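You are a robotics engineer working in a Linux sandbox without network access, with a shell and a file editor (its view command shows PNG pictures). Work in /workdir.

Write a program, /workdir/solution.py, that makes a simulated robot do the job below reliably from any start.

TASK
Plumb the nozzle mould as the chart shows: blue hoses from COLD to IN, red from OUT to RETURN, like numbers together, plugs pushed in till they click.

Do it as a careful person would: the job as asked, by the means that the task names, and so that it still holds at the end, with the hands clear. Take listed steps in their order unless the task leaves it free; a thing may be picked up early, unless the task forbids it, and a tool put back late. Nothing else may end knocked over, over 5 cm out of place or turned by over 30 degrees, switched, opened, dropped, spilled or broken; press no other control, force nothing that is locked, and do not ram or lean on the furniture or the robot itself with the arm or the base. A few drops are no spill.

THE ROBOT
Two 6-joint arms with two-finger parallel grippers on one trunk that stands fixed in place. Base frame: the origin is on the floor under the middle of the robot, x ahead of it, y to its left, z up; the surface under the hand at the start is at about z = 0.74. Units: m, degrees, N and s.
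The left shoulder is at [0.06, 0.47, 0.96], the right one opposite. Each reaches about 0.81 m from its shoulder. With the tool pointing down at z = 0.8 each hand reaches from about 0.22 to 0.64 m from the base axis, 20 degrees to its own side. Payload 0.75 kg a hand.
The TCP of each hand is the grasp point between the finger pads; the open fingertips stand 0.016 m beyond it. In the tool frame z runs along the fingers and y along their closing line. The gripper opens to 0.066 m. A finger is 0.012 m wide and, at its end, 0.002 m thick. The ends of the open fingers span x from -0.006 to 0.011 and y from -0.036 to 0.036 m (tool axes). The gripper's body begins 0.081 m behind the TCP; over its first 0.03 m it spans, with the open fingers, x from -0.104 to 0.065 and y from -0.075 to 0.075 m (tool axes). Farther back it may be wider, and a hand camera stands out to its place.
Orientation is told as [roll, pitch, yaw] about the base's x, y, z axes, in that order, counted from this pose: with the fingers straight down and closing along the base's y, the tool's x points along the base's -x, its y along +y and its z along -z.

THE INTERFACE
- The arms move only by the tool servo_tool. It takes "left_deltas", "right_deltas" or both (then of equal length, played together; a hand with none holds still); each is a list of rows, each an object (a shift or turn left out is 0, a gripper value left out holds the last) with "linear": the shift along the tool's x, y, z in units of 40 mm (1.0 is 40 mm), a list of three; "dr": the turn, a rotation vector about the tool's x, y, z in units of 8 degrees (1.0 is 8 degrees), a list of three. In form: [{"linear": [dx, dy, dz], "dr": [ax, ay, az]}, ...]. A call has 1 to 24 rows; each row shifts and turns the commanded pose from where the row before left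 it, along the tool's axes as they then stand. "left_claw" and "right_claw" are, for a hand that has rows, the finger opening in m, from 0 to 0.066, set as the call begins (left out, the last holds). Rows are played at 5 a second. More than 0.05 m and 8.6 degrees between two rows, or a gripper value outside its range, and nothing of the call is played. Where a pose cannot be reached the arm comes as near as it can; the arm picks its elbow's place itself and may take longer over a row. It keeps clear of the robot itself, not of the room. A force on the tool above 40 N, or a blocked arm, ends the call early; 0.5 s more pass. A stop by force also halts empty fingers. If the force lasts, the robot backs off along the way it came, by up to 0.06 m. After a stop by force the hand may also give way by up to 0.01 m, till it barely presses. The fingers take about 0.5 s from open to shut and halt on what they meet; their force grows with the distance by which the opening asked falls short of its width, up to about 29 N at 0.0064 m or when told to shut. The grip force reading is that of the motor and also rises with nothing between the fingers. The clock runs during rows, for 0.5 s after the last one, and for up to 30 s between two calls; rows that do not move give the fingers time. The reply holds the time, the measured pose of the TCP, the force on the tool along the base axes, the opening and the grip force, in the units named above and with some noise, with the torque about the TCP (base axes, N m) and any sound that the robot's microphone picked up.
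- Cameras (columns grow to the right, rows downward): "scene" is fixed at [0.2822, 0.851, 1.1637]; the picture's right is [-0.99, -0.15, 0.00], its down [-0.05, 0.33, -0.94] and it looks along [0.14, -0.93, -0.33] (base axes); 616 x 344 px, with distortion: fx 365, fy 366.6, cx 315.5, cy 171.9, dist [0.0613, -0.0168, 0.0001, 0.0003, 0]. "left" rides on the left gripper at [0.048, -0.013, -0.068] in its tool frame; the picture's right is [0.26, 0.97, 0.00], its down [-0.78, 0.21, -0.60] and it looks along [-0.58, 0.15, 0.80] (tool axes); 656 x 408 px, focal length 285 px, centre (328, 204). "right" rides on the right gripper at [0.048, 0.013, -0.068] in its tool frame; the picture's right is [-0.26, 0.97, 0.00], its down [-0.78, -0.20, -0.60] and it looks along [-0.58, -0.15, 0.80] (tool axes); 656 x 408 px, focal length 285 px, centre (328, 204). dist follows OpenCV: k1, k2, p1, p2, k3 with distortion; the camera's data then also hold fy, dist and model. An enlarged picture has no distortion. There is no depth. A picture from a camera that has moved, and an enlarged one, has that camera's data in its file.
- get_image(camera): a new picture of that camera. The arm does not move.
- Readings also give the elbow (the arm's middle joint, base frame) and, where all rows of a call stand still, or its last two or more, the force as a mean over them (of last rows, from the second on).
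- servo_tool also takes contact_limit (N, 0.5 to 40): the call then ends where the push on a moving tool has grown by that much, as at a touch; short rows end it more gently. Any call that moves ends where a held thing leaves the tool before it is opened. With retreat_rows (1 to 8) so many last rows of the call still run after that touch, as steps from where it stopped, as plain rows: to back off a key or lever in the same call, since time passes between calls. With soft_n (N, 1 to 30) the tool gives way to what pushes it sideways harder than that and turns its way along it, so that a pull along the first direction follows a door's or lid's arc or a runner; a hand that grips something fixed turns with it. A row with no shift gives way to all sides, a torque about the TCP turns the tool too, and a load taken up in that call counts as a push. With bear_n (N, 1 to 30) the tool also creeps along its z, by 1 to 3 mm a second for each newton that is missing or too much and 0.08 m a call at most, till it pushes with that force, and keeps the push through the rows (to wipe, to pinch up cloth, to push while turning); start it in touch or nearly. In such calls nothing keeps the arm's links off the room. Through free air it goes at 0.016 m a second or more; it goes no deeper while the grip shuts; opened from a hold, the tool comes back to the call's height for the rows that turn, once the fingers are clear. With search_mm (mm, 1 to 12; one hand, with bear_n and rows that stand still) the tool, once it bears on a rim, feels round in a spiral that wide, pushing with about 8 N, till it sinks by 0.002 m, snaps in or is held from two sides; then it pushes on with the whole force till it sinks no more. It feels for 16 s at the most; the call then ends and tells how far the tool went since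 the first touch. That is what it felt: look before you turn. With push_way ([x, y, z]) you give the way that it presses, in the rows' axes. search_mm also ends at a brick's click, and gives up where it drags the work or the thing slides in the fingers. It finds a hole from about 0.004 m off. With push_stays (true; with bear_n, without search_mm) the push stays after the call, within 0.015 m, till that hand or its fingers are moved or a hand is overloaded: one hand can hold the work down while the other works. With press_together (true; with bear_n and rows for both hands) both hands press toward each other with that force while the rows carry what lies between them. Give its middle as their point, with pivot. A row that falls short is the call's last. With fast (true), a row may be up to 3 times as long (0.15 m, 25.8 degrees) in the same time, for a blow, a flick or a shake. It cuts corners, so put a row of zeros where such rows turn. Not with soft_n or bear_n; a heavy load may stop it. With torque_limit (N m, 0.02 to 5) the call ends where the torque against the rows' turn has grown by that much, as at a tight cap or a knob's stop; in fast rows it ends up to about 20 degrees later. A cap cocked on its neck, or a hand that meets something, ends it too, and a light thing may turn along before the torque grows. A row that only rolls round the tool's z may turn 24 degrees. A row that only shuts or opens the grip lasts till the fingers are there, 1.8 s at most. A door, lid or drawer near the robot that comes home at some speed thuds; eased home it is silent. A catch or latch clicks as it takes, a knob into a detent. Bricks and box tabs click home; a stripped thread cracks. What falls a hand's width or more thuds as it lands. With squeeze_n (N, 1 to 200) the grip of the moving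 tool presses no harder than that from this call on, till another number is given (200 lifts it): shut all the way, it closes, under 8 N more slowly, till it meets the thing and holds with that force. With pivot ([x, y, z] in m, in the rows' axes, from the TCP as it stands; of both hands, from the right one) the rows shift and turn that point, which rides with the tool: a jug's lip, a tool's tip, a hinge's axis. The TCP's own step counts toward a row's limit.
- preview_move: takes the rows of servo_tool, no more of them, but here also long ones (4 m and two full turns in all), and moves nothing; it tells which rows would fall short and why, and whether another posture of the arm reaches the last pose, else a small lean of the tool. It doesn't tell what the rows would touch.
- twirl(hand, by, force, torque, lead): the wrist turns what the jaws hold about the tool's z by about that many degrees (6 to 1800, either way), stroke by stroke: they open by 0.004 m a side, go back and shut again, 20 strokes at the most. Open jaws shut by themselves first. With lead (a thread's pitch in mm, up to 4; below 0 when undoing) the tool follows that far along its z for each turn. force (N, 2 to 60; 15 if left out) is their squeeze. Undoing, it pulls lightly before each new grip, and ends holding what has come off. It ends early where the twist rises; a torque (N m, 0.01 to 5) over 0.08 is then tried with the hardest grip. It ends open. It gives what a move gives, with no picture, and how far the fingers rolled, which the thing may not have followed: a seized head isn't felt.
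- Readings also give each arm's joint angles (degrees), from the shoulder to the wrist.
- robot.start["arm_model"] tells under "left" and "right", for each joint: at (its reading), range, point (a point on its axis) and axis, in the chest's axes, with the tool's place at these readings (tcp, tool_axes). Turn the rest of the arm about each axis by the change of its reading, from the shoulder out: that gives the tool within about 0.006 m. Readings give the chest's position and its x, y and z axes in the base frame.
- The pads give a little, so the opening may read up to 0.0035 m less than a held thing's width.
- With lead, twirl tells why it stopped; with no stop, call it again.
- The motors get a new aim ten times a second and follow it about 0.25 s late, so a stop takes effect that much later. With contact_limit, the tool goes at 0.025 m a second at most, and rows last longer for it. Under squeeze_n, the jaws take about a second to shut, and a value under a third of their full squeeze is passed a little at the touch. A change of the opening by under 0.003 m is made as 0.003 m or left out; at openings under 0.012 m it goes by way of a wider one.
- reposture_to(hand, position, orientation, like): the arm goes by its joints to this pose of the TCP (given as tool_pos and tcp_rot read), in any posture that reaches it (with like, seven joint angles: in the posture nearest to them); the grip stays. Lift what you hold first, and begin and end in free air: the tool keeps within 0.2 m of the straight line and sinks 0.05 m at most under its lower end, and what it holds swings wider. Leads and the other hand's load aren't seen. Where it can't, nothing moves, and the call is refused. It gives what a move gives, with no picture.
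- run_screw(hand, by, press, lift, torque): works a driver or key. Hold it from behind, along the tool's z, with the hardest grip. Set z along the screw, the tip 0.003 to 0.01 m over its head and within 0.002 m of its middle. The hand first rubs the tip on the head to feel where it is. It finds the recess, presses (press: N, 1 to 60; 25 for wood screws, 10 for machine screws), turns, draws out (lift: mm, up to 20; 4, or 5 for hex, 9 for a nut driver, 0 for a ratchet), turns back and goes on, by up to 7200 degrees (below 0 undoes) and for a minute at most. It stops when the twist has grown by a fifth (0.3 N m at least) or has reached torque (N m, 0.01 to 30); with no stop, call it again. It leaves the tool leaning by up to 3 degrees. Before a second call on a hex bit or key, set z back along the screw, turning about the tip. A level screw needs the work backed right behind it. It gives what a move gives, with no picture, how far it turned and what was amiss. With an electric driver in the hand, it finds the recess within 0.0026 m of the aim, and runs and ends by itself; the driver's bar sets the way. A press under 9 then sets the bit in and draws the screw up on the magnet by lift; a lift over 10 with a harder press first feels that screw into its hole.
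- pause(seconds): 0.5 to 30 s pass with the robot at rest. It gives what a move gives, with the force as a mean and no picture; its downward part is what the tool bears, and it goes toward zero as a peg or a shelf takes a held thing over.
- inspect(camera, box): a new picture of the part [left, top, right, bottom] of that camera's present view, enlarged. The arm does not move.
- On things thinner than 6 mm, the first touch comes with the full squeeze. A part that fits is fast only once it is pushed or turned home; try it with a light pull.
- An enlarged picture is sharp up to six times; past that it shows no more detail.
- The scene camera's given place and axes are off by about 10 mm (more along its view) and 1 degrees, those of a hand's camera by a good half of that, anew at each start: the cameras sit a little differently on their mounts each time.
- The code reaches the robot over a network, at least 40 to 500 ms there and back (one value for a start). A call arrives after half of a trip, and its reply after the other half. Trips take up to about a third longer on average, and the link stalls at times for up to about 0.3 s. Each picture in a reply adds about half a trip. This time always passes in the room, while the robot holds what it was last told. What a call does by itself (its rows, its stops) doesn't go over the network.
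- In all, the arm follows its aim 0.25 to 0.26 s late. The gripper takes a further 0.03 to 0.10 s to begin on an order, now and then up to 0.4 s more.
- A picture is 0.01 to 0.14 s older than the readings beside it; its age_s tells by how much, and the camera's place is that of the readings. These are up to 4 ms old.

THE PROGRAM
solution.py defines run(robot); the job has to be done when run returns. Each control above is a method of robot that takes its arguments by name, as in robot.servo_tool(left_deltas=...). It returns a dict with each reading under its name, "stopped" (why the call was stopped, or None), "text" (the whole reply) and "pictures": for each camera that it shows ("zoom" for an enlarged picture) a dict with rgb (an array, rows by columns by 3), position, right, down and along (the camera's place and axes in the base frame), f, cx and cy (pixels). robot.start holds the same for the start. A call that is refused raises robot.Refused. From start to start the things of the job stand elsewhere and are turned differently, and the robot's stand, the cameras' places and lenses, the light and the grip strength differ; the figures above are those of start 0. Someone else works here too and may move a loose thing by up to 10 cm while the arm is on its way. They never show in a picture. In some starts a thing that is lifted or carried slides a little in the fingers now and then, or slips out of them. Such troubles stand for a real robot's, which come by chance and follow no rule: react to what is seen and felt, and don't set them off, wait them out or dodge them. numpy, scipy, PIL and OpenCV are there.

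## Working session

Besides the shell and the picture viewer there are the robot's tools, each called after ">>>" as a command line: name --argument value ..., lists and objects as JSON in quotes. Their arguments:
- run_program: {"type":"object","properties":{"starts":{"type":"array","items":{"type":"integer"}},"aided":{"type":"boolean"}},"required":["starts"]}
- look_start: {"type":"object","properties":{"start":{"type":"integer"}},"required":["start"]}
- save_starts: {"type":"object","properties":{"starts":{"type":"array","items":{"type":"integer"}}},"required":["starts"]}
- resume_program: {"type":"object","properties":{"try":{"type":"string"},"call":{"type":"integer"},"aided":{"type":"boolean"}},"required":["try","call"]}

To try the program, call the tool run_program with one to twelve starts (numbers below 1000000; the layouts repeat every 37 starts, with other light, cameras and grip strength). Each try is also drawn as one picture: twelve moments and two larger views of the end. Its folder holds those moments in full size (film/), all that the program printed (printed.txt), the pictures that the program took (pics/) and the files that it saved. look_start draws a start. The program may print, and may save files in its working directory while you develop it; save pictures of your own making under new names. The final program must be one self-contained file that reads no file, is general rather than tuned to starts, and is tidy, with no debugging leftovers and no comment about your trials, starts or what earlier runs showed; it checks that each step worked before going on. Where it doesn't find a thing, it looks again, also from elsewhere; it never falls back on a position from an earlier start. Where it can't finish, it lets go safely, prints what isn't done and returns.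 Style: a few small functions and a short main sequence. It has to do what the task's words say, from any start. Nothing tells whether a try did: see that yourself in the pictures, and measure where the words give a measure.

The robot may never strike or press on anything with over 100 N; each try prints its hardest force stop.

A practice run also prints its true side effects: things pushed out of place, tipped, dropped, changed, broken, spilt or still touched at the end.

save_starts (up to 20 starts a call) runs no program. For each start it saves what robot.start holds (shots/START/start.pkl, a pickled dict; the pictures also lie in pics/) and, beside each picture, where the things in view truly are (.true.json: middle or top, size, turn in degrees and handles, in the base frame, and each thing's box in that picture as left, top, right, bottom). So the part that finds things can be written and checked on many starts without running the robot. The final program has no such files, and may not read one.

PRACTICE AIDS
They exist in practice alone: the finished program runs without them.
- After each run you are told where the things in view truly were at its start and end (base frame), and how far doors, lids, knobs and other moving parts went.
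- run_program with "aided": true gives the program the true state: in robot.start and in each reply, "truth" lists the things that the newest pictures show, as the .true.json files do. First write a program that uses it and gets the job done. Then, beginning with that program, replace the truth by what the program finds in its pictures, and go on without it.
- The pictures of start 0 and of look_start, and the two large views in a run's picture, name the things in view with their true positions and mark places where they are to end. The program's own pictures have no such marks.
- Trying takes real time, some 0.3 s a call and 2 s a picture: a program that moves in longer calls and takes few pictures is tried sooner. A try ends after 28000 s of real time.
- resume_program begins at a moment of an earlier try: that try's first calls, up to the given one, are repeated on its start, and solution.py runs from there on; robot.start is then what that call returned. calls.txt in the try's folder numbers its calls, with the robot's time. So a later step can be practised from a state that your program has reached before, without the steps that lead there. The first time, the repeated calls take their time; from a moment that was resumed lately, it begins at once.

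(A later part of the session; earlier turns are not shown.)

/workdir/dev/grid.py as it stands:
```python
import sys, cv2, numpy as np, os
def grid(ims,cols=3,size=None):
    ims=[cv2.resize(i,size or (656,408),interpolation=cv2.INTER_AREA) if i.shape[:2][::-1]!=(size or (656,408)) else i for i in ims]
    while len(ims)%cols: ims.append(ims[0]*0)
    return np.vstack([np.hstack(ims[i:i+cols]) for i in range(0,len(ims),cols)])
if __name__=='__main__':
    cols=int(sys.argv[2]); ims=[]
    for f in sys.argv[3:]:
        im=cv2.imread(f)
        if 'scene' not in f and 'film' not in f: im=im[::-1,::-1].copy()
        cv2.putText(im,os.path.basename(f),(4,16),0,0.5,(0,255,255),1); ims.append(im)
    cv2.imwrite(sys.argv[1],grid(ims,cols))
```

```bash
cd /workdir; cat src/e_hand.py src/f_job.py; cat dev/footer.py dev/resume.py dev/exp.sh dev/build.sh dev/exp8.py
```

```text
# Points on the hand with its fingers ajar, in the tool's axes; the first four are the fingertips.
HAND = np.array([(x, sign * y, z) for x, y, z in [
    (0, 13, 16), (10, 13, 16), (-7, 21, 0), (14, 21, 0), (-16, 30, -20), (-16, 13, -20), (20, 30, -20), (-28, 37, -48),
    (-28, 15, -48), (32, 37, -45), (-22, 76, -74), (-22, 50, -74), (-22, 20, -74), (22, 76, -74), (0, 76, -74),
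    (-33, 76, -100), (-33, 30, -100), (-100, 31, -95), (-113, 31, -120), (-62, 31, -112), (60, 22, -70)]
    for sign in (1, -1)]) / 1000
GRIP_POINT, GRIP_AT = np.array([0, 0, 0.0105]), -0.009      # this point of the tool goes to this place on a plug
CARRY_Z = TABLE + 0.095
LEAD = 0.072        # a command much farther from the hand than this counts as a blocked arm


def holding(middle, axis, pitch, roll):
    """The tool's pose for holding a plug, with the fingertips no lower than the table."""
    R = attitude(axis, pitch, roll)
    p = middle + GRIP_AT * axis - R @ GRIP_POINT
    return p + R[:, 2] / R[2, 2] * max(0, TABLE - (p + HAND[:4] @ R.T)[:, 2].min()), R


def strain(arm, station, p, R):
    """Zero for an easy pose with room to spare, 100 or more for one that will not do."""
    ease, room = arm.ease(p, R), station.clearance(p + HAND @ R.T)
    return max(0, 20 - ease) + 3000 * max(0, 0.008 - room) + 100 * (ease < 3 or room < 0.002)


def choose_hold(station, plug, socket):
    """The strain, arm, pitch and the two rolls that suit both the plug where it lies and the socket."""
    axis = station.frame(socket[0])[0]
    seat = station.sockets(socket[0])[socket[1]] - FRONT * axis
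    options = []
    for arm, pitch in itertools.product(station.arms, (20, 25, 30, 35)):
        take = min((strain(arm, station, *holding(plug.middle, plug.axis, pitch, roll)) + abs(roll), roll)
                   for roll in (0, -7, 7, -14, 14))
        put = min((strain(arm, station, *holding(seat, axis, pitch, roll)) + abs(roll) / 2, roll)
                  for roll in (0, -12, 12, -24, 24))
        options.append((take[0] + put[0] + abs(pitch - 24) / 3, arm, pitch, take[1], put[1]))
    return min(options, key=lambda option: option[0])


def holds_plug(arm):
    return abs(arm.width() - 0.015) < 0.0025


def pick(arm, plug, pitch, roll):
    """Takes a plug off the table; gives its middle and axis in the tool's axes, or None."""
    p, R = holding(plug.middle, plug.axis, pitch, roll)
    if not arm.go((p + 0.1 * UP, R), claw=AJAR):
        return None
    lag = arm.glide(p + 0.05 * UP, R, -UP)
    before = plug.middle
    share = plug.locate(zoom(arm, plug.middle), (0.004, 0.004, 0.002, 0.12, 0.04))
    note('hover', share, (plug.middle - before) * 1e3, plug.middle, plug.axis)
    if share < 0.45 or np.linalg.norm(plug.middle - before) > 0.009:
        return None
    p, R = holding(plug.middle, plug.axis, pitch, roll)
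    for _ in range(3):
        lag = arm.glide(p + 0.022 * UP, R, -UP, lag)
        note('  glide', (arm.pose()[0] - p - 0.022 * UP) * 1e3, np.degrees(lag))
        if np.linalg.norm(arm.pose()[0] - p - 0.022 * UP) < 0.0015:
            break
    arm.slide(p, R, lag)
    note('  down', (arm.pose()[0] - p) * 1e3)
    arm.grip(0.0)
    p, R = arm.pose()
    note('  grip', arm.width(), arm.reply[arm.hand + '_gripper_force'])
    if not holds_plug(arm):
        return None
    return R.T @ (plug.middle - p) * [1, 0, 1], unit(R.T @ plug.axis * [1, 0, 1])


def presenting(held, tip, axis, roll):
    """The tool's pose that puts the held plug's tip at a place and its axis along axis."""
    middle, own = held
    R = attitude(axis, 0, roll) @ attitude(FINGERS_DOWN @ own, 0).T @ FINGERS_DOWN
    return tip - R @ (middle + TIP * own), R


def tip_of(arm, held):
    p, R = arm.pose()
    return p + R @ (held[0] + TIP * held[1])


def carry(arm, station, held, socket, roll):
    """Lifts the held plug over the other hoses and brings it in front of a socket."""
    axis, place = station.frame(socket[0])[0], station.sockets(socket[0])[socket[1]]
    p, R = arm.pose()
    high = p - max(0, (p - place) @ axis + 0.07) * axis
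    high[2] = CARRY_Z
    goal, turned = presenting(held, place - 0.045 * axis, axis, roll)
    return arm.go((p + 0.025 * UP, R), (high, R), (np.r_[goal[:2], CARRY_Z], turned), step=0.02) and holds_plug(arm)


def line_up(arm, station, plug, held, socket, roll):
    """Looks at the held plug and the socket together; gives the hold as it is now and the socket's place."""
    axis, place = station.frame(socket[0])[0], station.sockets(socket[0])[socket[1]]
    p, R = presenting(held, place - 0.024 * axis - 0.006 * UP, axis, roll)
    lag = arm.glide(p - 0.004 * arm.side * R[:, 1], R, axis)
    p, R = arm.pose()
    view = zoom(arm, p + R @ (held[0] + 0.01 * held[1]))
    plug.middle, plug.axis = p + R @ held[0], R @ held[1]
    share = plug.locate(view, (0.003, 0.0007, 0.0025, 0.015, 0.12), held=True)
    seen, socket_share = station.refine(view, socket)
    now = R.T @ (plug.middle - p), R.T @ plug.axis
    note('line', round(share, 2), (now[0] - held[0]) * 1e3, np.degrees(now[1] - held[1]), round(socket_share, 2), (seen - place) * 1e3)
    return now, seen if socket_share > 0.4 else place, lag


def press(arm, held, axis, lag, force, rows=3):
    """Bends the soft joints so that the tip pushes along axis with this force; False if that was stopped."""
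    q = arm.joints()
    J, lever = arm.jacobian(q), tip_of(arm, held) - arm.pose()[0] - 0.004 * axis
    along, aside = (J.T @ np.r_[way, np.cross(lever, way)] / STIFFNESS for way in (axis, np.cross(UP, axis)))
    most = LEAD / np.linalg.norm(J[:3, 0])
    side = (np.clip(force * along[0], -most, most) - force * along[0]) / aside[0]
    went = arm.play(list(np.linspace(arm.command, q + lag + force * along + side * aside, rows + 1)[1:]))
    arm.side_force = side
    return went


def enter(arm, held, place, axis, roll, lag):
    """Brings the tip before the hole until it arrives true, then slides it in; gives the lag, or None on a miss."""
    for _ in range(8):
        lag = lag + 0.6 * (arm.glide(*presenting(held, place - 0.002 * axis, axis, roll), axis, lag) - lag)
        off = tip_of(arm, held) - place
        note('  glide', off * 1e3, np.degrees(lag))
        if np.linalg.norm(np.cross(off, axis)) < 0.0007:
            break
    arm.slide(*presenting(held, place + 0.002 * axis, axis, roll), lag, step=0.0015)
    note('  enter', (tip_of(arm, held) - place) * 1e3, arm.reply[arm.hand + '_ft_force'])
    for force in 5, 9:
        press(arm, held, axis, lag, force)
        note('  press', (tip_of(arm, held) - place) * 1e3, arm.reply[arm.hand + '_ft_force'])
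    if (tip_of(arm, held) - place) @ axis > 0.0018:
        return lag
    arm.slide(*presenting(held, place - 0.015 * axis, axis, roll), lag - 1.2 * arm.drag)
    return None


def click(arm, held, place, axis, lag):
    """Pushes straight along the socket, harder step by step, till the plug is heard to snap in."""
    arm.sounds.clear()
    for force, rows in (13, 3), (16, 3), (18, 3), (20, 3), (22, 3), (24, 3), (26, 3), (29, 1), (32, 1), (35, 1):
        went = press(arm, held, axis, lag, force, rows)
        note('  push', force, round(arm.side_force), (tip_of(arm, held) - place) * 1e3, np.degrees(arm.pose()[1] @ held[1] - axis), arm.reply[arm.hand + '_ft_force'], arm.sounds[-1], (arm.reply['stopped'] or '')[:70])
        if "snap" in "".join(arm.sounds):
            return True
    return False


def let_go(arm):
    """Takes the load off the arm, opens the fingers and draws them up."""
    arm.play([arm.joints()] * 2)
    arm.grip(AJAR + 0.002)
    p, R = arm.pose()
    arm.go((p - 0.04 * R[:, 2], R), (p - 0.08 * R[:, 2] + 0.04 * UP, R), step=0.015)


def insert(arm, station, plug, held, socket, roll):
    axis = station.frame(socket[0])[0]
    for _ in range(4):
        held, place, lag = line_up(arm, station, plug, held, socket, roll)
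        lag = enter(arm, held, place, axis, roll, lag)
        if lag is not None:
            return click(arm, held, place, axis, lag) or True
    return False


# For each colour: the mould's row, the block's row, and the order in which the mould's sockets are filled.
CIRCUITS = {"blue": (1, 0, (0, 1, 2)), "red": (2, 3, (2, 1, 0))}


def scan(station, colour):
    """Views one colour's side of the table from above."""
    arm = station.arms[colour == "red"]
    park(station.arms[colour != "red"])
    ahead, left, _ = station.frame(1)
    views, middle = [], station.rows[1:3, :3].mean(0) - 0.15 * ahead - 0.045 * UP
    arm.grip(OPEN)
    for aside in 0.0, 0.15, 0.3, 0.45:
        if look_at(arm, middle + aside * arm.side * left, 0.36, station.rows[1, 3], -10):
            views.append(View(arm))
    return Scan(views, colour, station)


def pairings(ends, links):
    """All ways to pair ends up, with their costs; an end may stay single."""
    if not ends:
        yield 0.0, []
        return
    first, rest = ends[0], ends[1:]
    for cost, pairs in pairings(rest, links):
        yield cost + 60, pairs
    for other in rest:
        if links[first, other][0] < 120:
            for cost, pairs in pairings([end for end in rest if end != other], links):
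                yield cost + links[first, other][0], [(first, other), *pairs]


def next_moves(station, colour, filled):
    """The loose plugs that can go in now, each with its socket, best first."""
    inner, outer, order = CIRCUITS[colour]
    seen = scan(station, colour)
    plugs = seen.plugs()
    for number in order:
        if (inner, number) in filled and (outer, number) not in filled:
            axis = station.frame(inner)[0]
            plugs.append(Plug(colour, station.sockets(inner)[number] - FRONT * axis, axis, (inner, number)))
    links = seen.links(plugs)
    ranked = sorted(pairings(list(range(len(plugs))), links), key=lambda pairing: pairing[0])
    note('scan', len(plugs), [(round(cost), pairs) for cost, pairs in ranked[:2]])
    free = [number for number in order if (inner, number) not in filled]
    moves = []
    for i, j in ranked[0][1]:
        a, b = plugs[i], plugs[j]
        if b.socket and not a.socket:
            moves.append((10 - order.index(b.socket[1]), a, (outer, b.socket[1])))
        elif not b.socket and free:
            a = min(a, b, key=lambda plug: (plug.middle - station.rows[outer, :3]) @ (station.rows[outer, :3] - station.rows[inner, :3]))
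            moves.append((-a.middle[0], a, (inner, free[0])))
    return [move[1:] for move in sorted(moves, key=lambda move: move[0])]


def plumb(station, colour, filled):
    for _ in range(9):
        if sum(row in CIRCUITS[colour][:2] for row, _ in filled) == 6:
            return
        for plug, socket in next_moves(station, colour, filled):
            cost, arm, pitch, take_roll, put_roll = choose_hold(station, plug, socket)
            note('MOVE', plug.middle, socket, round(cost), arm.hand, pitch, take_roll, put_roll)
            if cost < 100:
                park(station.arms[arm is station.arms[0]])
                held = pick(arm, plug, pitch, take_roll)
                if held and carry(arm, station, held, socket, put_roll) and insert(arm, station, plug, held, socket, put_roll):
                    filled.add(socket)
                let_go(arm)
                break


def run(robot):
    arms = [Arm(robot, hand) for hand in ("left", "right")]
    for arm in arms:
        arm.sync()
    for arm in arms:
        park(arm)
        View(arm)
    station, filled = Station(arms), set()
    if station.survey():
        note('cal', station.rows, [arm.errors for arm in arms])
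        for colour in CIRCUITS:
            plumb(station, colour, filled)
    for arm in arms:
        park(arm)
    print("filled", len(filled))


# ---- development harness ----
import pickle as _pk, time as _tm, traceback as _tb
np.set_printoptions(precision=4, suppress=True, linewidth=200)
class _Rec:
    def __init__(s, robot):
        s.r, s.start, s.Refused = robot, robot.start, robot.Refused
        s.log = [('start', {}, s.pack(robot.start))]
    def pack(s, r):
        r = {k: v for k, v in r.items() if k != 'text' or r.get('stopped') or 'short' in v}
        r['pictures'] = {k: {**p, 'rgb': cv2.imencode('.png', p['rgb'], [cv2.IMWRITE_PNG_COMPRESSION, 1])[1]} for k, p in (r.get('pictures') or {}).items()}
        return r
    def __getattr__(s, name):
        def call(**k):
            try: r = getattr(s.r, name)(**k)
            except s.Refused as e:
                s.log.append((name, k, str(e))); print('REFUSED', name, str(e)[:200]); raise
            s.log.append((name, k, s.pack(r)))
            return r
        return call
def note(tag, *values):
    REC.log.append(('note', tag, values))
    with np.printoptions(precision=3 if tag == 'MOVE' else 1): _notes.write(' '.join([str(len(REC.log) - 1), tag, *map(str, values)]) + '\n'); _notes.flush()
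_run = run
def run(robot):
    global REC, _notes
    _notes = open('notes.txt', 'w')
    REC = _Rec(robot); t = _tm.time(); c = _tm.process_time()
    try: _run(REC)
    except Exception: print(_tb.format_exc()[-1500:])
    finally: _pk.dump(REC.log, open('log.pkl', 'wb'))
    print('calls', len(REC.log), 'real', round(_tm.time() - t), 'cpu', round(_tm.process_time() - c))


def resumed(robot, tag):
    import glob
    L = _pk.load(open(glob.glob(f'/workdir/runs/{tag}')[0] + '/log.pkl', 'rb'))
    now, first = robot.start, dict(L[0][2])
    first['pictures'] = {k: {**p, 'rgb': cv2.imdecode(p['rgb'], 1)} for k, p in first['pictures'].items()}
    robot.start = first; robot.log[0] = L[0]
    arms = [Arm(robot, hand) for hand in ("left", "right")]
    rows, errors = [r for n, k, r in L if n == 'note' and k == 'cal'][-1]
    station = Station(arms); station.rows = rows
    now = robot.pause(seconds=0.5)
    for arm, e in zip(arms, errors):
        arm.reply, arm.errors = now, e
        arm.sync(); View(arm)
    note('cal', rows, errors)
    return arms, station
cd /workdir; cat src/[a-f]_*.py dev/resume.py $1 dev/footer.py > solution.py; python3 -c "import ast;ast.parse(open('solution.py').read())"
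cd /workdir; cat src/[a-f]_*.py dev/footer.py > solution.py; python3 -m pyflakes solution.py 2>/dev/null; python3 -c "import ast;ast.parse(open('solution.py').read())"
def run(robot):
    arms, station = resumed(robot, '016_start0')
    filled = set()
    for colour in CIRCUITS:
        plumb(station, colour, filled)
    print(filled)
```

```bash
cd /workdir; cat src/b_view.py src/c_station.py
```

```text
class View:
    """A hand camera's picture, as maps of how blue, red and brassy each pixel is."""

    def __init__(self, arm, box=None):
        robot = arm.robot
        reply = robot.get_image(camera=arm.hand) if box is None else robot.inspect(camera=arm.hand, box=box)
        picture = next(iter(reply["pictures"].values()))
        self.arm, self.q = arm, arm.joints()
        p, R = arm.chain(self.q)[:2]
        axes = Rotation.from_matrix(np.column_stack([picture[k] for k in ("right", "down", "along")]))
        self.mount = R.T @ (picture["position"] - p), R.T @ axes.as_matrix()
        self.f, self.centre = picture["f"], np.array([picture["cx"], picture["cy"]]) - 0.5
        self.size = np.array(picture["rgb"].shape[1::-1])
        rgb = cv2.GaussianBlur(picture["rgb"] / arm.white, (0, 0), 0.7)
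        (r, g, b), light = cv2.split(rgb), rgb.max(2)
        colours = {"blue": np.minimum(b - r, 2 * (b - g)), "red": np.minimum(r - g, r - 2 * g + b),
                   "brass": np.minimum(r, g) - b}
        self.maps = {name: colour.clip(0) / (light + 25) for name, colour in colours.items()}
        self.maps.update(rgb=rgb, light=light, tone=np.log(rgb + 15))
        self.place(arm.errors)
        if box is None:
            arm.whole = self

    def place(self, errors):
        p, R = self.arm.chain(self.q + errors[:6])[:2]
        self.origin, self.axes = p + R @ (self.mount[0] + errors[6:9]), R @ turn(errors[9:]) @ self.mount[1]

    def pixel(self, points):
        local = (points - self.origin) @ self.axes
        return local[..., :2] / np.maximum(local[..., 2:], 1e-3) * self.f + self.centre

    def point(self, pixel, height):
        """Where the line of sight through a pixel comes down to a height."""
        ray = self.axes @ np.r_[(pixel - self.centre) / self.f, 1.0]
        return self.origin + ray * (height - self.origin[2]) / min(ray[2], -1e-3)

    def sample(self, name, pixels):
        """A map's values at pixels; nan outside the picture."""
        image, count = self.maps[name], pixels.size // 2
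        places = np.resize(np.float32(pixels), (count // 256 + 1, 256, 2))
        values = cv2.remap(np.float32(image), places, None, cv2.INTER_LINEAR, borderValue=[np.nan] * 4)
        return values.reshape(-1, *image.shape[2:])[:count].reshape(pixels.shape[:-1] + image.shape[2:])

    def across(self, outline):
        """The pixels of an outline's points, and the way out across it at each."""
        _, points, outward, tangents = outline
        pixels = self.pixel(points)
        ways = unit(self.pixel(points + 1e-4 * tangents) - pixels)[:, ::-1] * [1, -1]
        return pixels, ways * np.sign(((self.pixel(points + 1e-4 * outward) - pixels) * ways).sum(1, keepdims=True))

    def contrast(self, names, pixels, steps):
        """How clear an edge lies between a step before each pixel and a step beyond: any edge, or the named colour's."""
        inner, outer = pixels - steps, pixels + steps
        contrast = np.tanh(np.linalg.norm(self.sample("tone", inner) - self.sample("tone", outer), axis=-1) / 0.5)
        for name in set(names) - {"any"}:
            own = names == name
            drop = self.sample(name, inner[..., own, :]) - self.sample(name, outer[..., own, :])
            contrast[..., own] += np.tanh(drop.clip(0) / 0.25)
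        return np.nan_to_num(contrast)

    def edges(self, outline, reach):
        """For each point of an outline: the nearest edge of its kind, the way across it, and whether there is one."""
        pixels, ways = self.across(outline)
        reach, blur = reach * self.f / np.linalg.norm(outline[1][0] - self.origin) + 1, 1.5 + self.f / 1200
        steps = np.arange(-2 * int(reach), 2 * int(reach) + 1)[:, None] / 2
        contrast = self.contrast(outline[0], pixels + steps[..., None] * ways, blur * ways)
        best = np.argmax(contrast * (1 - 0.3 * np.abs(steps) / reach), axis=0)
        pixels = pixels + steps[best] * ways
        lines = pixels + np.linspace(-1.4, 1.4, 11)[:, None, None] * blur * ways
        colours = np.nan_to_num(self.sample("rgb", lines))
        colours -= colours[-1]
        inside = ((colours * colours[0]).sum(2) / ((colours[0] ** 2).sum(1) + 1)).clip(0, 1).mean(0)
        return pixels + 3 * blur * (inside[:, None] - 0.5) * ways, ways, contrast[best, np.arange(len(best))] > 0.3

    def rings(self):
        """The middles of the whole brass rings."""
        outlines, tree = cv2.findContours(np.uint8(self.maps["brass"] > 0.2), cv2.RETR_CCOMP, cv2.CHAIN_APPROX_NONE)
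        found = []
        for i, outline in enumerate(outlines):
            outer = cv2.moments(outline)
            if tree[0, i, 3] >= 0 and outer["m00"] > 4:
                inner, outer = outer, cv2.moments(outlines[tree[0, i, 3]])
                a, b = (np.array([m["m10"], m["m01"]]) / m["m00"] for m in (outer, inner))
                if inner["m00"] > 0.08 * outer["m00"] and np.linalg.norm(a - b) < 0.06 * outer["m00"] ** 0.5:
                    found.append(a)
        return found


def fit(misses, guess, spread, start=None, rounds=6):
    """Robust least squares: makes misses(x), given in units of their usual size, small near guess."""
    x = np.array(guess if start is None else start, float)
    for _ in range(rounds):
        r = misses(x)
        J = np.array([misses(x + 1e-4 * step) - r for step in np.diag(spread)]).T / 1e-4
        weights = 1 / (1 + (r / max(1.5, 2 * np.median(np.abs(r)))) ** 2)
        x -= spread * np.linalg.solve(J.T * weights @ J + np.eye(len(x)), J.T @ (weights * r) + (x - guess) / spread)
    return x


def fit_outline(views, outline, guess, spread, reaches, start=None):
    """Moves outline(x, view) onto the edges in the views; gives x and the share of it that the best view confirms."""
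    x = np.array(guess if start is None else start, float)
    for reach in reaches:
        found = [view.edges(outline(x, view), reach) for view in views]

        def misses(x):
            return [((view.pixel(outline(x, view)[1]) - edge) * across).sum(1)[ok] / (0.6 + view.f / 1000)
                    for view, (edge, across, ok) in zip(views, found)]

        if not any(ok.any() for _, _, ok in found):
            return x, 0.0
        x = fit(lambda x: np.concatenate(misses(x)), guess, spread, x, 2)
    return x, max(np.sum(np.abs(miss) < 1.5) for miss in misses(x)) / len(found[0][2])


def look_at(arm, target, distance, yaw, pitch, roll=0):
    """Aims the hand's camera at target through the open fingers, leaning as the arm's reach requires."""
    leans = sorted(itertools.product(range(-20, 41, 10), range(-40, 41, 10)), key=lambda lean: np.hypot(*lean))
    for back, aside in leans:
        R = attitude(heading(yaw), pitch + back, roll + aside)
        p = target - R @ (LENS + distance * SIGHT)
        if p[2] > TABLE + 0.09 and arm.ease(p, R) > 8:
            return arm.go((p, R))
    return False


def zoom(arm, target, width=240):
    """An enlarged view round the place where the hand's camera should see target."""
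    whole = copy.copy(arm.whole)
    whole.q = arm.joints()
    whole.place(arm.errors)
    half = whole.size * width / whole.size[0] / 2
    middle = np.clip(whole.pixel(target), half, whole.size - half)
    return View(arm, np.r_[middle - half, middle + half].round().astype(int).tolist())


def park(arm):
    rest = np.array([0.34, 0.48 * arm.side, 1.06])
    if np.linalg.norm(arm.pose()[0] - rest) > 0.03:
        arm.go((rest, attitude(heading(0), 5)))


ROWS = ["COLD", "IN", "OUT", "RETURN"]                      # three sockets each, from left to right
ROW_PLACES = np.array([0.315, 0.0675, -0.0675, -0.315])     # from the middle of the mould
SPACING, SOCKET_Z, HEXAGON = 0.045, TABLE + 0.05, 0.0115
# Boxes round a row's middle: inwards, to the left and upwards.
BLOCK, FLANGE = [(0, 0.045), (-0.073, 0.073), (-0.05, 0.06)], [(-0.004, 0.05), (-0.093, 0.093), (-0.05, -0.034)]
MOULD, MOULD_TOP = [(0, 0.13), (-0.087, 0.087), (-0.05, 0.07)], [(-0.015, 0.13), (-0.087, 0.087), (0.07, 0.095)]
TOUR = [(0.3, 0, 0, 0), (0.26, 35, 10, 25), (0.25, 0, 25, 0), (0.26, -35, 10, -25), (0.3, 0, 30, 30), (0.3, 0, 30, -30)]


class Station:
    """The rows of sockets, each with a middle and a heading, fitted together with the arms' errors."""

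    def __init__(self, arms):
        self.arms, self.sightings, self.rows = arms, [], None

    def sockets(self, row):
        middle, yaw = self.rows[row, :3], self.rows[row, 3]
        return middle + np.outer([1, 0, -1], SPACING * heading(yaw + np.pi / 2))

    def frame(self, row):
        yaw = self.rows[row, 3]
        return np.array([heading(yaw), heading(yaw + np.pi / 2), UP])

    def faces(self):
        """The corners of the coloured parts: the two blocks and the mould's labelled face."""
        for row in range(4):
            box = BLOCK if row in (0, 3) else [(0, 0.001), (-0.07, 0.07), (-0.015, 0.035)]
            yield self.rows[row, :3] + np.array(list(itertools.product(*box))) @ self.frame(row)

    def clearance(self, points):
        """How far the nearest of some points is from the blocks and the mould."""
        gaps = []
        for row in range(4):
            local = (points - self.rows[row, :3]) @ self.frame(row).T
            for box in np.array([BLOCK, FLANGE] if row in (0, 3) else [MOULD, MOULD_TOP]):
                gaps.append(np.maximum(box[:, 0] - local, local - box[:, 1]).max(1).min())
        return min(gaps)

    def refine(self, view, socket):
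        """Where a close view puts a socket, and the share of its hexagon's edge that was found."""
        row, number = socket
        angles = np.radians(np.arange(7) * 60)
        corners = HEXAGON * np.column_stack([0 * angles, np.sin(angles), np.cos(angles)]) @ self.frame(row)
        sides = [("brass", a + share * (b - a), a + b, b - a) for a, b in zip(corners, corners[1:]) for share in (0.25, 0.5, 0.75)]
        names, points, outward, tangents = map(np.array, zip(*sides))
        return fit_outline([view], lambda x, view: (names, x + points, unit(outward), unit(tangents)),
                           self.sockets(row)[number], np.array([0.0007, 0.002, 0.002]), (0.003, 0.001))

    def note(self, view):
        """Keeps each row that the view shows whole; the colour round a socket or of its label tells the row."""
        patch = np.array([[0, y, z] for y in np.linspace(-0.012, 0.012, 9) for z in (-0.003, 0, 0.003)])
        found = [[] for _ in ROWS]
        for pixel in view.rings():
            p = view.point(pixel, SOCKET_Z)
            for row, colour, height in (0, "blue", -0.02), (3, "red", -0.02), (1, "blue", 0.023), (2, "red", 0.023):
                if np.mean(view.sample(colour, view.pixel(p + patch + height * UP)) > 0.25) > 0.3:
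                    found[row].append((p, pixel))
                    break
        for row, rings in enumerate(found):
            if len(rings) == 3:
                points, pixels = map(np.array, zip(*sorted(rings, key=lambda ring: -ring[0][1])))
                if np.allclose(np.linalg.norm(np.diff(points, axis=0), axis=1), SPACING, rtol=0.25):
                    self.sightings.append((view, row, pixels))

    def calibrate(self):
        """Fits rows, joint offsets and camera mounts to all sightings; gives the usual miss in radians."""
        def unpack(x):
            self.rows = np.column_stack([x[24:27] + np.outer(ROW_PLACES, heading(x[27] + np.pi / 2)), np.full(4, x[27])])
            self.rows += x[28:].reshape(3, 4)[[0, 1, 1, 2]]
            for arm, errors in zip(self.arms, x[:24].reshape(2, 12)):
                arm.errors = errors.copy()
            for view in {view for view, _, _ in self.sightings}:
                view.place(view.arm.errors)

        def misses(x):
            unpack(x)
            return np.ravel([(view.pixel(self.sockets(row)) - pixels) / view.f for view, row, pixels in self.sightings])

        middles = [view.point(pixels[1], SOCKET_Z) - [0, ROW_PLACES[row], 0] for view, row, pixels in self.sightings]
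        guess = np.r_[np.zeros(24), np.median(middles, axis=0), np.zeros(13)]
        spread = np.r_[([0.015, 0.008, 0.008, 0.05, 0.03, 0.04] + [0.006] * 3 + [0.008] * 3) * 2,
                       0.1, 0.1, 0.001, 0.1, [0.001, 0.001, 0.0002, 0.004] * 3]
        x = fit(lambda x: misses(x) / 0.002, guess, spread)
        return np.median(np.abs(misses(x)))

    def survey(self):
        """Finds the rows from afar, then has each arm view its own two from several sides."""
        for y, arm in itertools.product((0.2, 0.32, 0.08, 0.44), self.arms):
            if not self.sightings:
                arm.go((np.array([0.28, y * arm.side, 1.0]), attitude(heading(0), 10)))
                self.note(View(arm, [128, 80, 528, 330]))
                park(arm)
        if not self.sightings:
            return False
        for arm, rows in zip(self.arms, [(0, 1), (3, 2)]):
            for row in rows:
                self.calibrate()
                for distance, yaw, pitch, roll in TOUR:
                    if look_at(arm, self.rows[row, :3], distance, self.rows[row, 3] + np.radians(yaw), pitch, roll):
                        self.note(View(arm, [168, 104, 488, 303]))
            park(arm)
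        return self.calibrate() < 0.002
```

```bash
cd /workdir; cat src/d_hoses.py; cat dev/lib.py dev/t8.py; ls runs runs/023*; ls runs/023*/film
```

```text
# A plug along its axis, from its middle: brass nose, coloured body, steel ferrule, then the hose.
TIP, FRONT, REAR, NECK = 0.019, 0.005, -0.019, -0.027
NOSE_R, BODY_R, FERRULE_R, HOSE_R = 0.0039, 0.0079, 0.0056, 0.0045
HOSE_LENGTH = 0.356


def plug_outline(middle, axis, colour, view):
    """Points on the edges of a plug as the view sees them, with their colours, outward ways and tangents."""
    eye = view.origin - middle
    near = unit(eye - (eye @ axis) * axis)
    side, parts = np.cross(axis, near), []
    for name, radius, ends in ("brass", NOSE_R, (0.013, TIP - 0.0015)), (colour, BODY_R, (REAR + 0.002, FRONT - 0.001)):
        for sign in 1, -1:
            out = unit(sign * side + near * radius / (eye @ near))
            parts += [(name, middle + s * axis + radius * out, out, axis) for s in np.linspace(*ends, 7)]
    rims = [("brass", NOSE_R, TIP - 0.001, 1), (colour, BODY_R, FRONT - 0.0003, 1)]
    rims += [(colour, FERRULE_R, REAR, -1), ("any", FERRULE_R, NECK, 1)]
    if view.f / np.linalg.norm(eye) > 3000:
        rims += [("any", BODY_R, REAR + 0.0012, -1), ("any", BODY_R - 0.0009, REAR, -1)]
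    for name, radius, s, way in rims:
        half = -1 if s > 0 and eye @ axis > s else 1
        for angle in np.linspace(-1.2, 1.2, 11):
            out = half * np.cos(angle) * near + np.sin(angle) * side
            parts.append((name, middle + s * axis + radius * out, way * axis, np.cross(axis, out)))
    return [np.array(column) for column in zip(*parts)]


class Plug:
    """A hose's end: where its middle is, where its nose points, and the socket (row, number) that it is in."""

    def __init__(self, colour, middle, axis, socket=None):
        self.colour, self.middle, self.axis, self.socket = colour, middle, axis, socket

    def refine(self, views):
        """Fits the plug to its edges in views from afar; gives the share of them that were found."""
        guess = np.r_[self.middle, np.arctan2(self.axis[1], self.axis[0]), np.arcsin(self.axis[2])]
        x, share = fit_outline(views, lambda x, view: plug_outline(x[:3], heading(*x[3:]), self.colour, view),
                               guess, np.array([0.003, 0.003, 0.001, 0.1, 0.03]), (0.003, 0.002))
        self.middle, self.axis = x[:3], heading(*x[3:])
        return share

    def locate(self, view, spread, held=False):
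        """Finds the plug in a close view; gives the share of its edges that were found.

        spread tells how far it may be off: along, across and up, in yaw and in pitch."""
        middle, axis, spread = self.middle, self.axis, np.array(spread)
        tool = view.arm.chain(view.q + view.arm.errors[:6])[1]
        side = unit(tool[:, 1] - (tool[:, 1] @ axis) * axis)
        frame = np.array([axis, side, np.cross(axis, side)])
        outline = plug_outline(middle, axis, self.colour, view)
        shown = (outline[1] - middle) @ side * np.sign(view.mount[0][1]) < (0.006 if held else 1)
        names, points = outline[0][shown], outline[1][shown] - middle
        ways = view.across(outline)[1][shown] * view.f / np.linalg.norm(view.origin - middle)

        def moved(x):
            return middle + x[..., :3] @ frame, Rotation.from_rotvec(x[..., 3:] @ [frame[2], -side]).as_matrix()

        random, best, stride = np.random.default_rng(0), np.zeros((1, 5)), spread
        for blur in 0.0014, 0.0008, 0.0005, 0.0003:
            x = best[random.integers(len(best), size=5000)] + random.normal(size=(5000, 5)) * stride
            middles, turns = moved(x)
            contrast = view.contrast(names, view.pixel(middles[:, None] + points @ turns.transpose(0, 2, 1)), blur * ways)
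            best = x[np.argsort(((x / spread) ** 2).sum(1) / 2 - contrast.sum(1))[:60]]
            stride = np.minimum(spread / 2, blur * np.array([1, 0.5, 0.7, 25, 35]))

        def shape(x, view):
            at, turned = moved(x)
            return [column[shown] for column in plug_outline(at, turned @ axis, self.colour, view)]

        x, share = fit_outline([view], shape, np.zeros(5), spread, (0.0004, 0.0003), best[0])
        self.middle, self.axis = moved(x)[0], moved(x)[1] @ axis
        return share


class Scan:
    """Views of the table from above, and what they show of one colour's hoses."""

    def __init__(self, views, colour, station):
        self.views, self.colour = views, colour
        for view in views:
            coloured = view.maps[colour] > 0.25
            hidden = (view.maps["light"] < 0.42 * np.percentile(view.maps["light"], 85)) & ~coloured
            hidden = np.uint8(hidden & (view.maps["brass"] < 0.2))
            hidden = cv2.dilate(cv2.morphologyEx(hidden, cv2.MORPH_OPEN, np.ones((7, 7))), np.ones((5, 5)))
            for corners in station.faces():
                cv2.fillConvexPoly(hidden, cv2.convexHull(np.int32(view.pixel(corners).clip(-2000, 2000))), 1)
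            inside, outside = (cv2.distanceTransform(np.uint8(m), cv2.DIST_L2, 5) for m in (coloured, ~coloured))
            view.maps["depth"] = np.where(hidden, np.nan, cv2.GaussianBlur(inside - outside, (0, 0), 0.7))
            view.maps["seen"] = np.where(hidden, np.nan, 1.0)

    def likeness(self, middles, axes):
        """How well the views agree with a plug at each of these poses, from 0 to 1."""
        marks = [("brass", 1, 3, [(s, 0, NOSE_R / 2) for s in (0.011, 0.014, 0.017)]),
                 (self.colour, 1, 3, [(s, t, 0.004) for s in (-0.015, -0.007, 0.002) for t in (-0.005, 0, 0.005)]),
                 (self.colour, 0, 1, [(-0.0225, 0, FERRULE_R)]),
                 (self.colour, 1, 1, [(s, 0, 0.002) for s in (-0.031, -0.037)]),
                 (self.colour, 0, 1, [(s, t, 0) for s in (-0.007, 0.014) for t in (-0.011, 0.011)])]
        frames = np.stack([axes, unit(np.cross(UP, axes)), np.broadcast_to(UP, axes.shape)], axis=1)
        score = 0
        for name, wanted, weight, points in marks:
            pixels = [view.pixel(middles[:, None] + np.array(points) @ frames) for view in self.views]
            values = np.array([view.sample(name, at) * view.sample("seen", at) for view, at in zip(self.views, pixels)])
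            agree = 1 - np.abs(np.clip((values - 0.1) / 0.2, 0, 1) - wanted)
            score += weight * ((np.nansum(agree, 0) + 0.02) / (np.isfinite(agree).sum(0) + 0.1)).mean(1)
        return score / 9

    def plugs(self):
        """The loose plugs: each brassy spot is tried as the nose of one."""
        yaws, heights, backs = (a.ravel() for a in np.meshgrid(np.radians(np.arange(0, 360, 8)),
                                                               [0.008, 0.013, 0.018, 0.026], [0.011, 0.013, 0.015]))
        axes, found = heading(yaws, 0 * yaws).T, []
        for view in self.views:
            _, _, stats, spots = cv2.connectedComponentsWithStats(np.uint8(view.maps["brass"] * view.maps["seen"] > 0.2))
            for spot in spots[1:][stats[1:, cv2.CC_STAT_AREA] >= 5]:
                middles = view.point(spot, TABLE + heights[:, None]) - backs[:, None] * axes
                scores = self.likeness(middles, axes) - 2 * (heights - 0.008)
                found.append((scores.max(), Plug(self.colour, middles[scores.argmax()], axes[scores.argmax()])))
        plugs = []
        for score, plug in sorted(found, key=lambda pair: -pair[0]):
            if score > 0.65 and all(np.linalg.norm(plug.middle - other.middle) > 0.013 for other in plugs):
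                plug.score = score
                plug.share = plug.refine(self.views)
                plugs.append(plug)
        return plugs

    def absence(self, points):
        """How far the views put each point off a hose's middle line: 0 on it, 1 at its edge."""
        off = np.array([1 - view.sample("depth", view.pixel(points)) / view.f / HOSE_R
                        * ((points - view.origin) @ view.axes[:, 2]) for view in self.views])
        off = np.clip(off, 0, 2) ** 2
        return (np.nansum(off, 0) + 0.05) / (np.isfinite(off).sum(0) + 0.1)

    def follow(self, plug, steps=14):
        """The likeliest courses of half a hose from a plug on: their costs, points and last directions."""
        step = HOSE_LENGTH / 2 / steps
        bends, climbs = (np.radians(a.ravel()) for a in np.meshgrid(np.arange(-24, 25, 3), [-10, -4, 0, 4, 10]))
        paths = (plug.middle + NECK * plug.axis)[None, None]
        yaw, rise = np.array([np.arctan2(-plug.axis[1], -plug.axis[0])]), np.array([np.arcsin(-plug.axis[2])])
        cost, curve = np.zeros(1), np.zeros(1)
        for i in range(steps):
            parent = np.repeat(np.arange(len(cost)), len(bends))
            bend, climb = np.tile(bends, len(cost)), np.tile(climbs, len(cost))
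            yaw, rise, curve = yaw[parent] + bend, rise[parent] + climb, curve[parent]
            points = paths[parent, -1] + step * heading(yaw, rise).T
            lift = points[:, 2] - TABLE - HOSE_R
            cost = cost[parent] + ((bend - curve) / 0.15) ** 2 + (climb / 0.15) ** 2 + 4 * self.absence(points)
            cost += (np.minimum(lift, 0) / 0.003) ** 2 + 4 * lift
            cells = np.round(np.column_stack([points / [0.002, 0.002, 0.004], yaw / 0.08])) @ [1, 1e3, 1e6, 1e9]
            order = np.argsort(cost)[:6000]
            keep = order[np.sort(np.unique(cells[order], return_index=True)[1])[:400]]
            paths = np.concatenate([paths[parent[keep]], points[keep, None]], axis=1)
            cost, yaw, rise, curve = cost[keep], yaw[keep], rise[keep], (0.7 * curve + 0.3 * bend)[keep]
        return cost, paths, heading(yaw, rise).T

    def links(self, plugs):
        """For each two plugs, the cost and course of the likeliest hose between them."""
        halves, links = [self.follow(plug) for plug in plugs], {}
        for i, j in itertools.combinations(range(len(plugs)), 2):
            (cost_i, paths_i, ways_i), (cost_j, paths_j, ways_j) = halves[i], halves[j]
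            cost = (cost_i[:, None] + cost_j + cdist(paths_i[:, -1], paths_j[:, -1], "sqeuclidean") / 0.003 ** 2
                    + cdist(ways_i, -ways_j, "sqeuclidean") / 0.15 ** 2)
            a, b = np.unravel_index(cost.argmin(), cost.shape)
            links[i, j] = cost[a, b], np.vstack([paths_i[a], paths_j[b, -2::-1]])
        return links
import pickle,glob,sys,types,cv2,numpy as np,time
sys.path.insert(0,'/workdir/dev')
from grid import grid
np.set_printoptions(precision=4,suppress=True,linewidth=200)
def unpack(r):
    if isinstance(r,dict) and r.get('pictures'):
        r=dict(r); r['pictures']={k:{**p,'rgb':cv2.imdecode(p['rgb'],1)} for k,p in r['pictures'].items()}
    return r
def rundir(run,start=None):
    return sorted(glob.glob(f'/workdir/runs/{int(run):03d}_start'+('*' if start is None else str(start))))[0]
def load(run,start=None): return pickle.load(open(rundir(run,start)+'/log.pkl','rb'))
def pics(L):
    for i,(n,k,r) in enumerate(L):
        if n in('get_image','inspect'): yield i,k['camera'],list(unpack(r)['pictures'].values())[0]
def show(ims,cols=3,size=None,name='a'):
    cv2.imwrite(f'/workdir/view/{name}.png',grid(ims,cols,size))
def upright(rgb,text='',flip=True):
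    im=(rgb[::-1,::-1,::-1] if flip else rgb[...,::-1]).copy(); cv2.putText(im,str(text),(4,18),0,0.6,(0,255,255),1); return im
def source(parts='abcdef'):
    return ''.join(open(f).read() for f in sorted(glob.glob('/workdir/src/*.py')) if f.split('/')[-1][0] in parts)
class Fake:
    "serves one logged picture at a time"
    def __init__(s,L): s.L=L; s.start=unpack(L[0][2]); s.i=0
    def get_image(s,**k): return unpack(s.L[s.i][2])
    inspect=get_image
def view_at(View,arms,i):
    rb=arms[0].robot; L=rb.L; a=arms[L[i][1]['camera']=='right']
    a.reply=next(r for n,k,r in L[i::-1] if isinstance(r,dict) and 'left_tool_pos' in r); rb.i=i
    v=View(a); v.i=i; v.rgb=list(rb.get_image()['pictures'].values())[0]['rgb']; return v
def setup(run,start,parts='abcde'):
    "namespace with arms and station as calibrated in that run"
    ns={'note':lambda *a:None}; exec(source(parts),ns)
    L=load(run,start); rb=Fake(L); arms=[ns['Arm'](rb,h) for h in('left','right')]
    st=ns['Station'](arms)
    cal=[r for n,k,r in L if n=='note' and k=='cal']
    if cal:
        st.rows=cal[-1][0]
        for a,e in zip(arms,cal[-1][1]): a.errors=e
    return ns,L,arms,st
def draw(v,outlines,scale=2,flip=True):
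    im=cv2.resize(v.rgb[...,::-1],None,fx=scale,fy=scale,interpolation=cv2.INTER_CUBIC)
    for pts,col in outlines:
        for p in v.pixel(pts): cv2.circle(im,tuple(np.int32((p+0.5)*scale-0.5+0.5).clip(-5000,5000).tolist()),1,col,-1)
    return im[::-1,::-1].copy() if flip else im
def callno(run,start,idx,base=0):
    return base+sum(1 for n,k,r in load(run,start)[1:idx+1] if n!='note')
from lib import *
L=load(sys.argv[1], sys.argv[2]); idx=[int(a) for a in sys.argv[3:]]
ims=[upright(p['rgb'],i) for i,c,p in pics(L) if i in idx]
print([i for i,c,p in pics(L)])
show(ims,2)
runs:
002_start1
004_start0
005_start0
006_start0
007_start0
008_start0
009_start0
010_start0
011_start0
012_start1
013_start15
013_start9
014_start0
014_start1
014_start10
014_start13
014_start15
014_start2
014_start22
014_start3
014_start35
014_start4
014_start5
014_start9
015_start0
016_start0
017_start0
018_start0
019_start0
020_start0
021_start0
022_start0
023_start0

runs/023_start0:
calls.txt
film
film.png
log.pkl
notes.txt
pics
printed.txt
solution.py
00_118s.png
01_150s.png
02_180s.png
03_228s.png
04_288s.png
05_340s.png
06_422s.png
07_494s.png
08_614s.png
09_764s.png
10_896s.png
11_1069s.png
```

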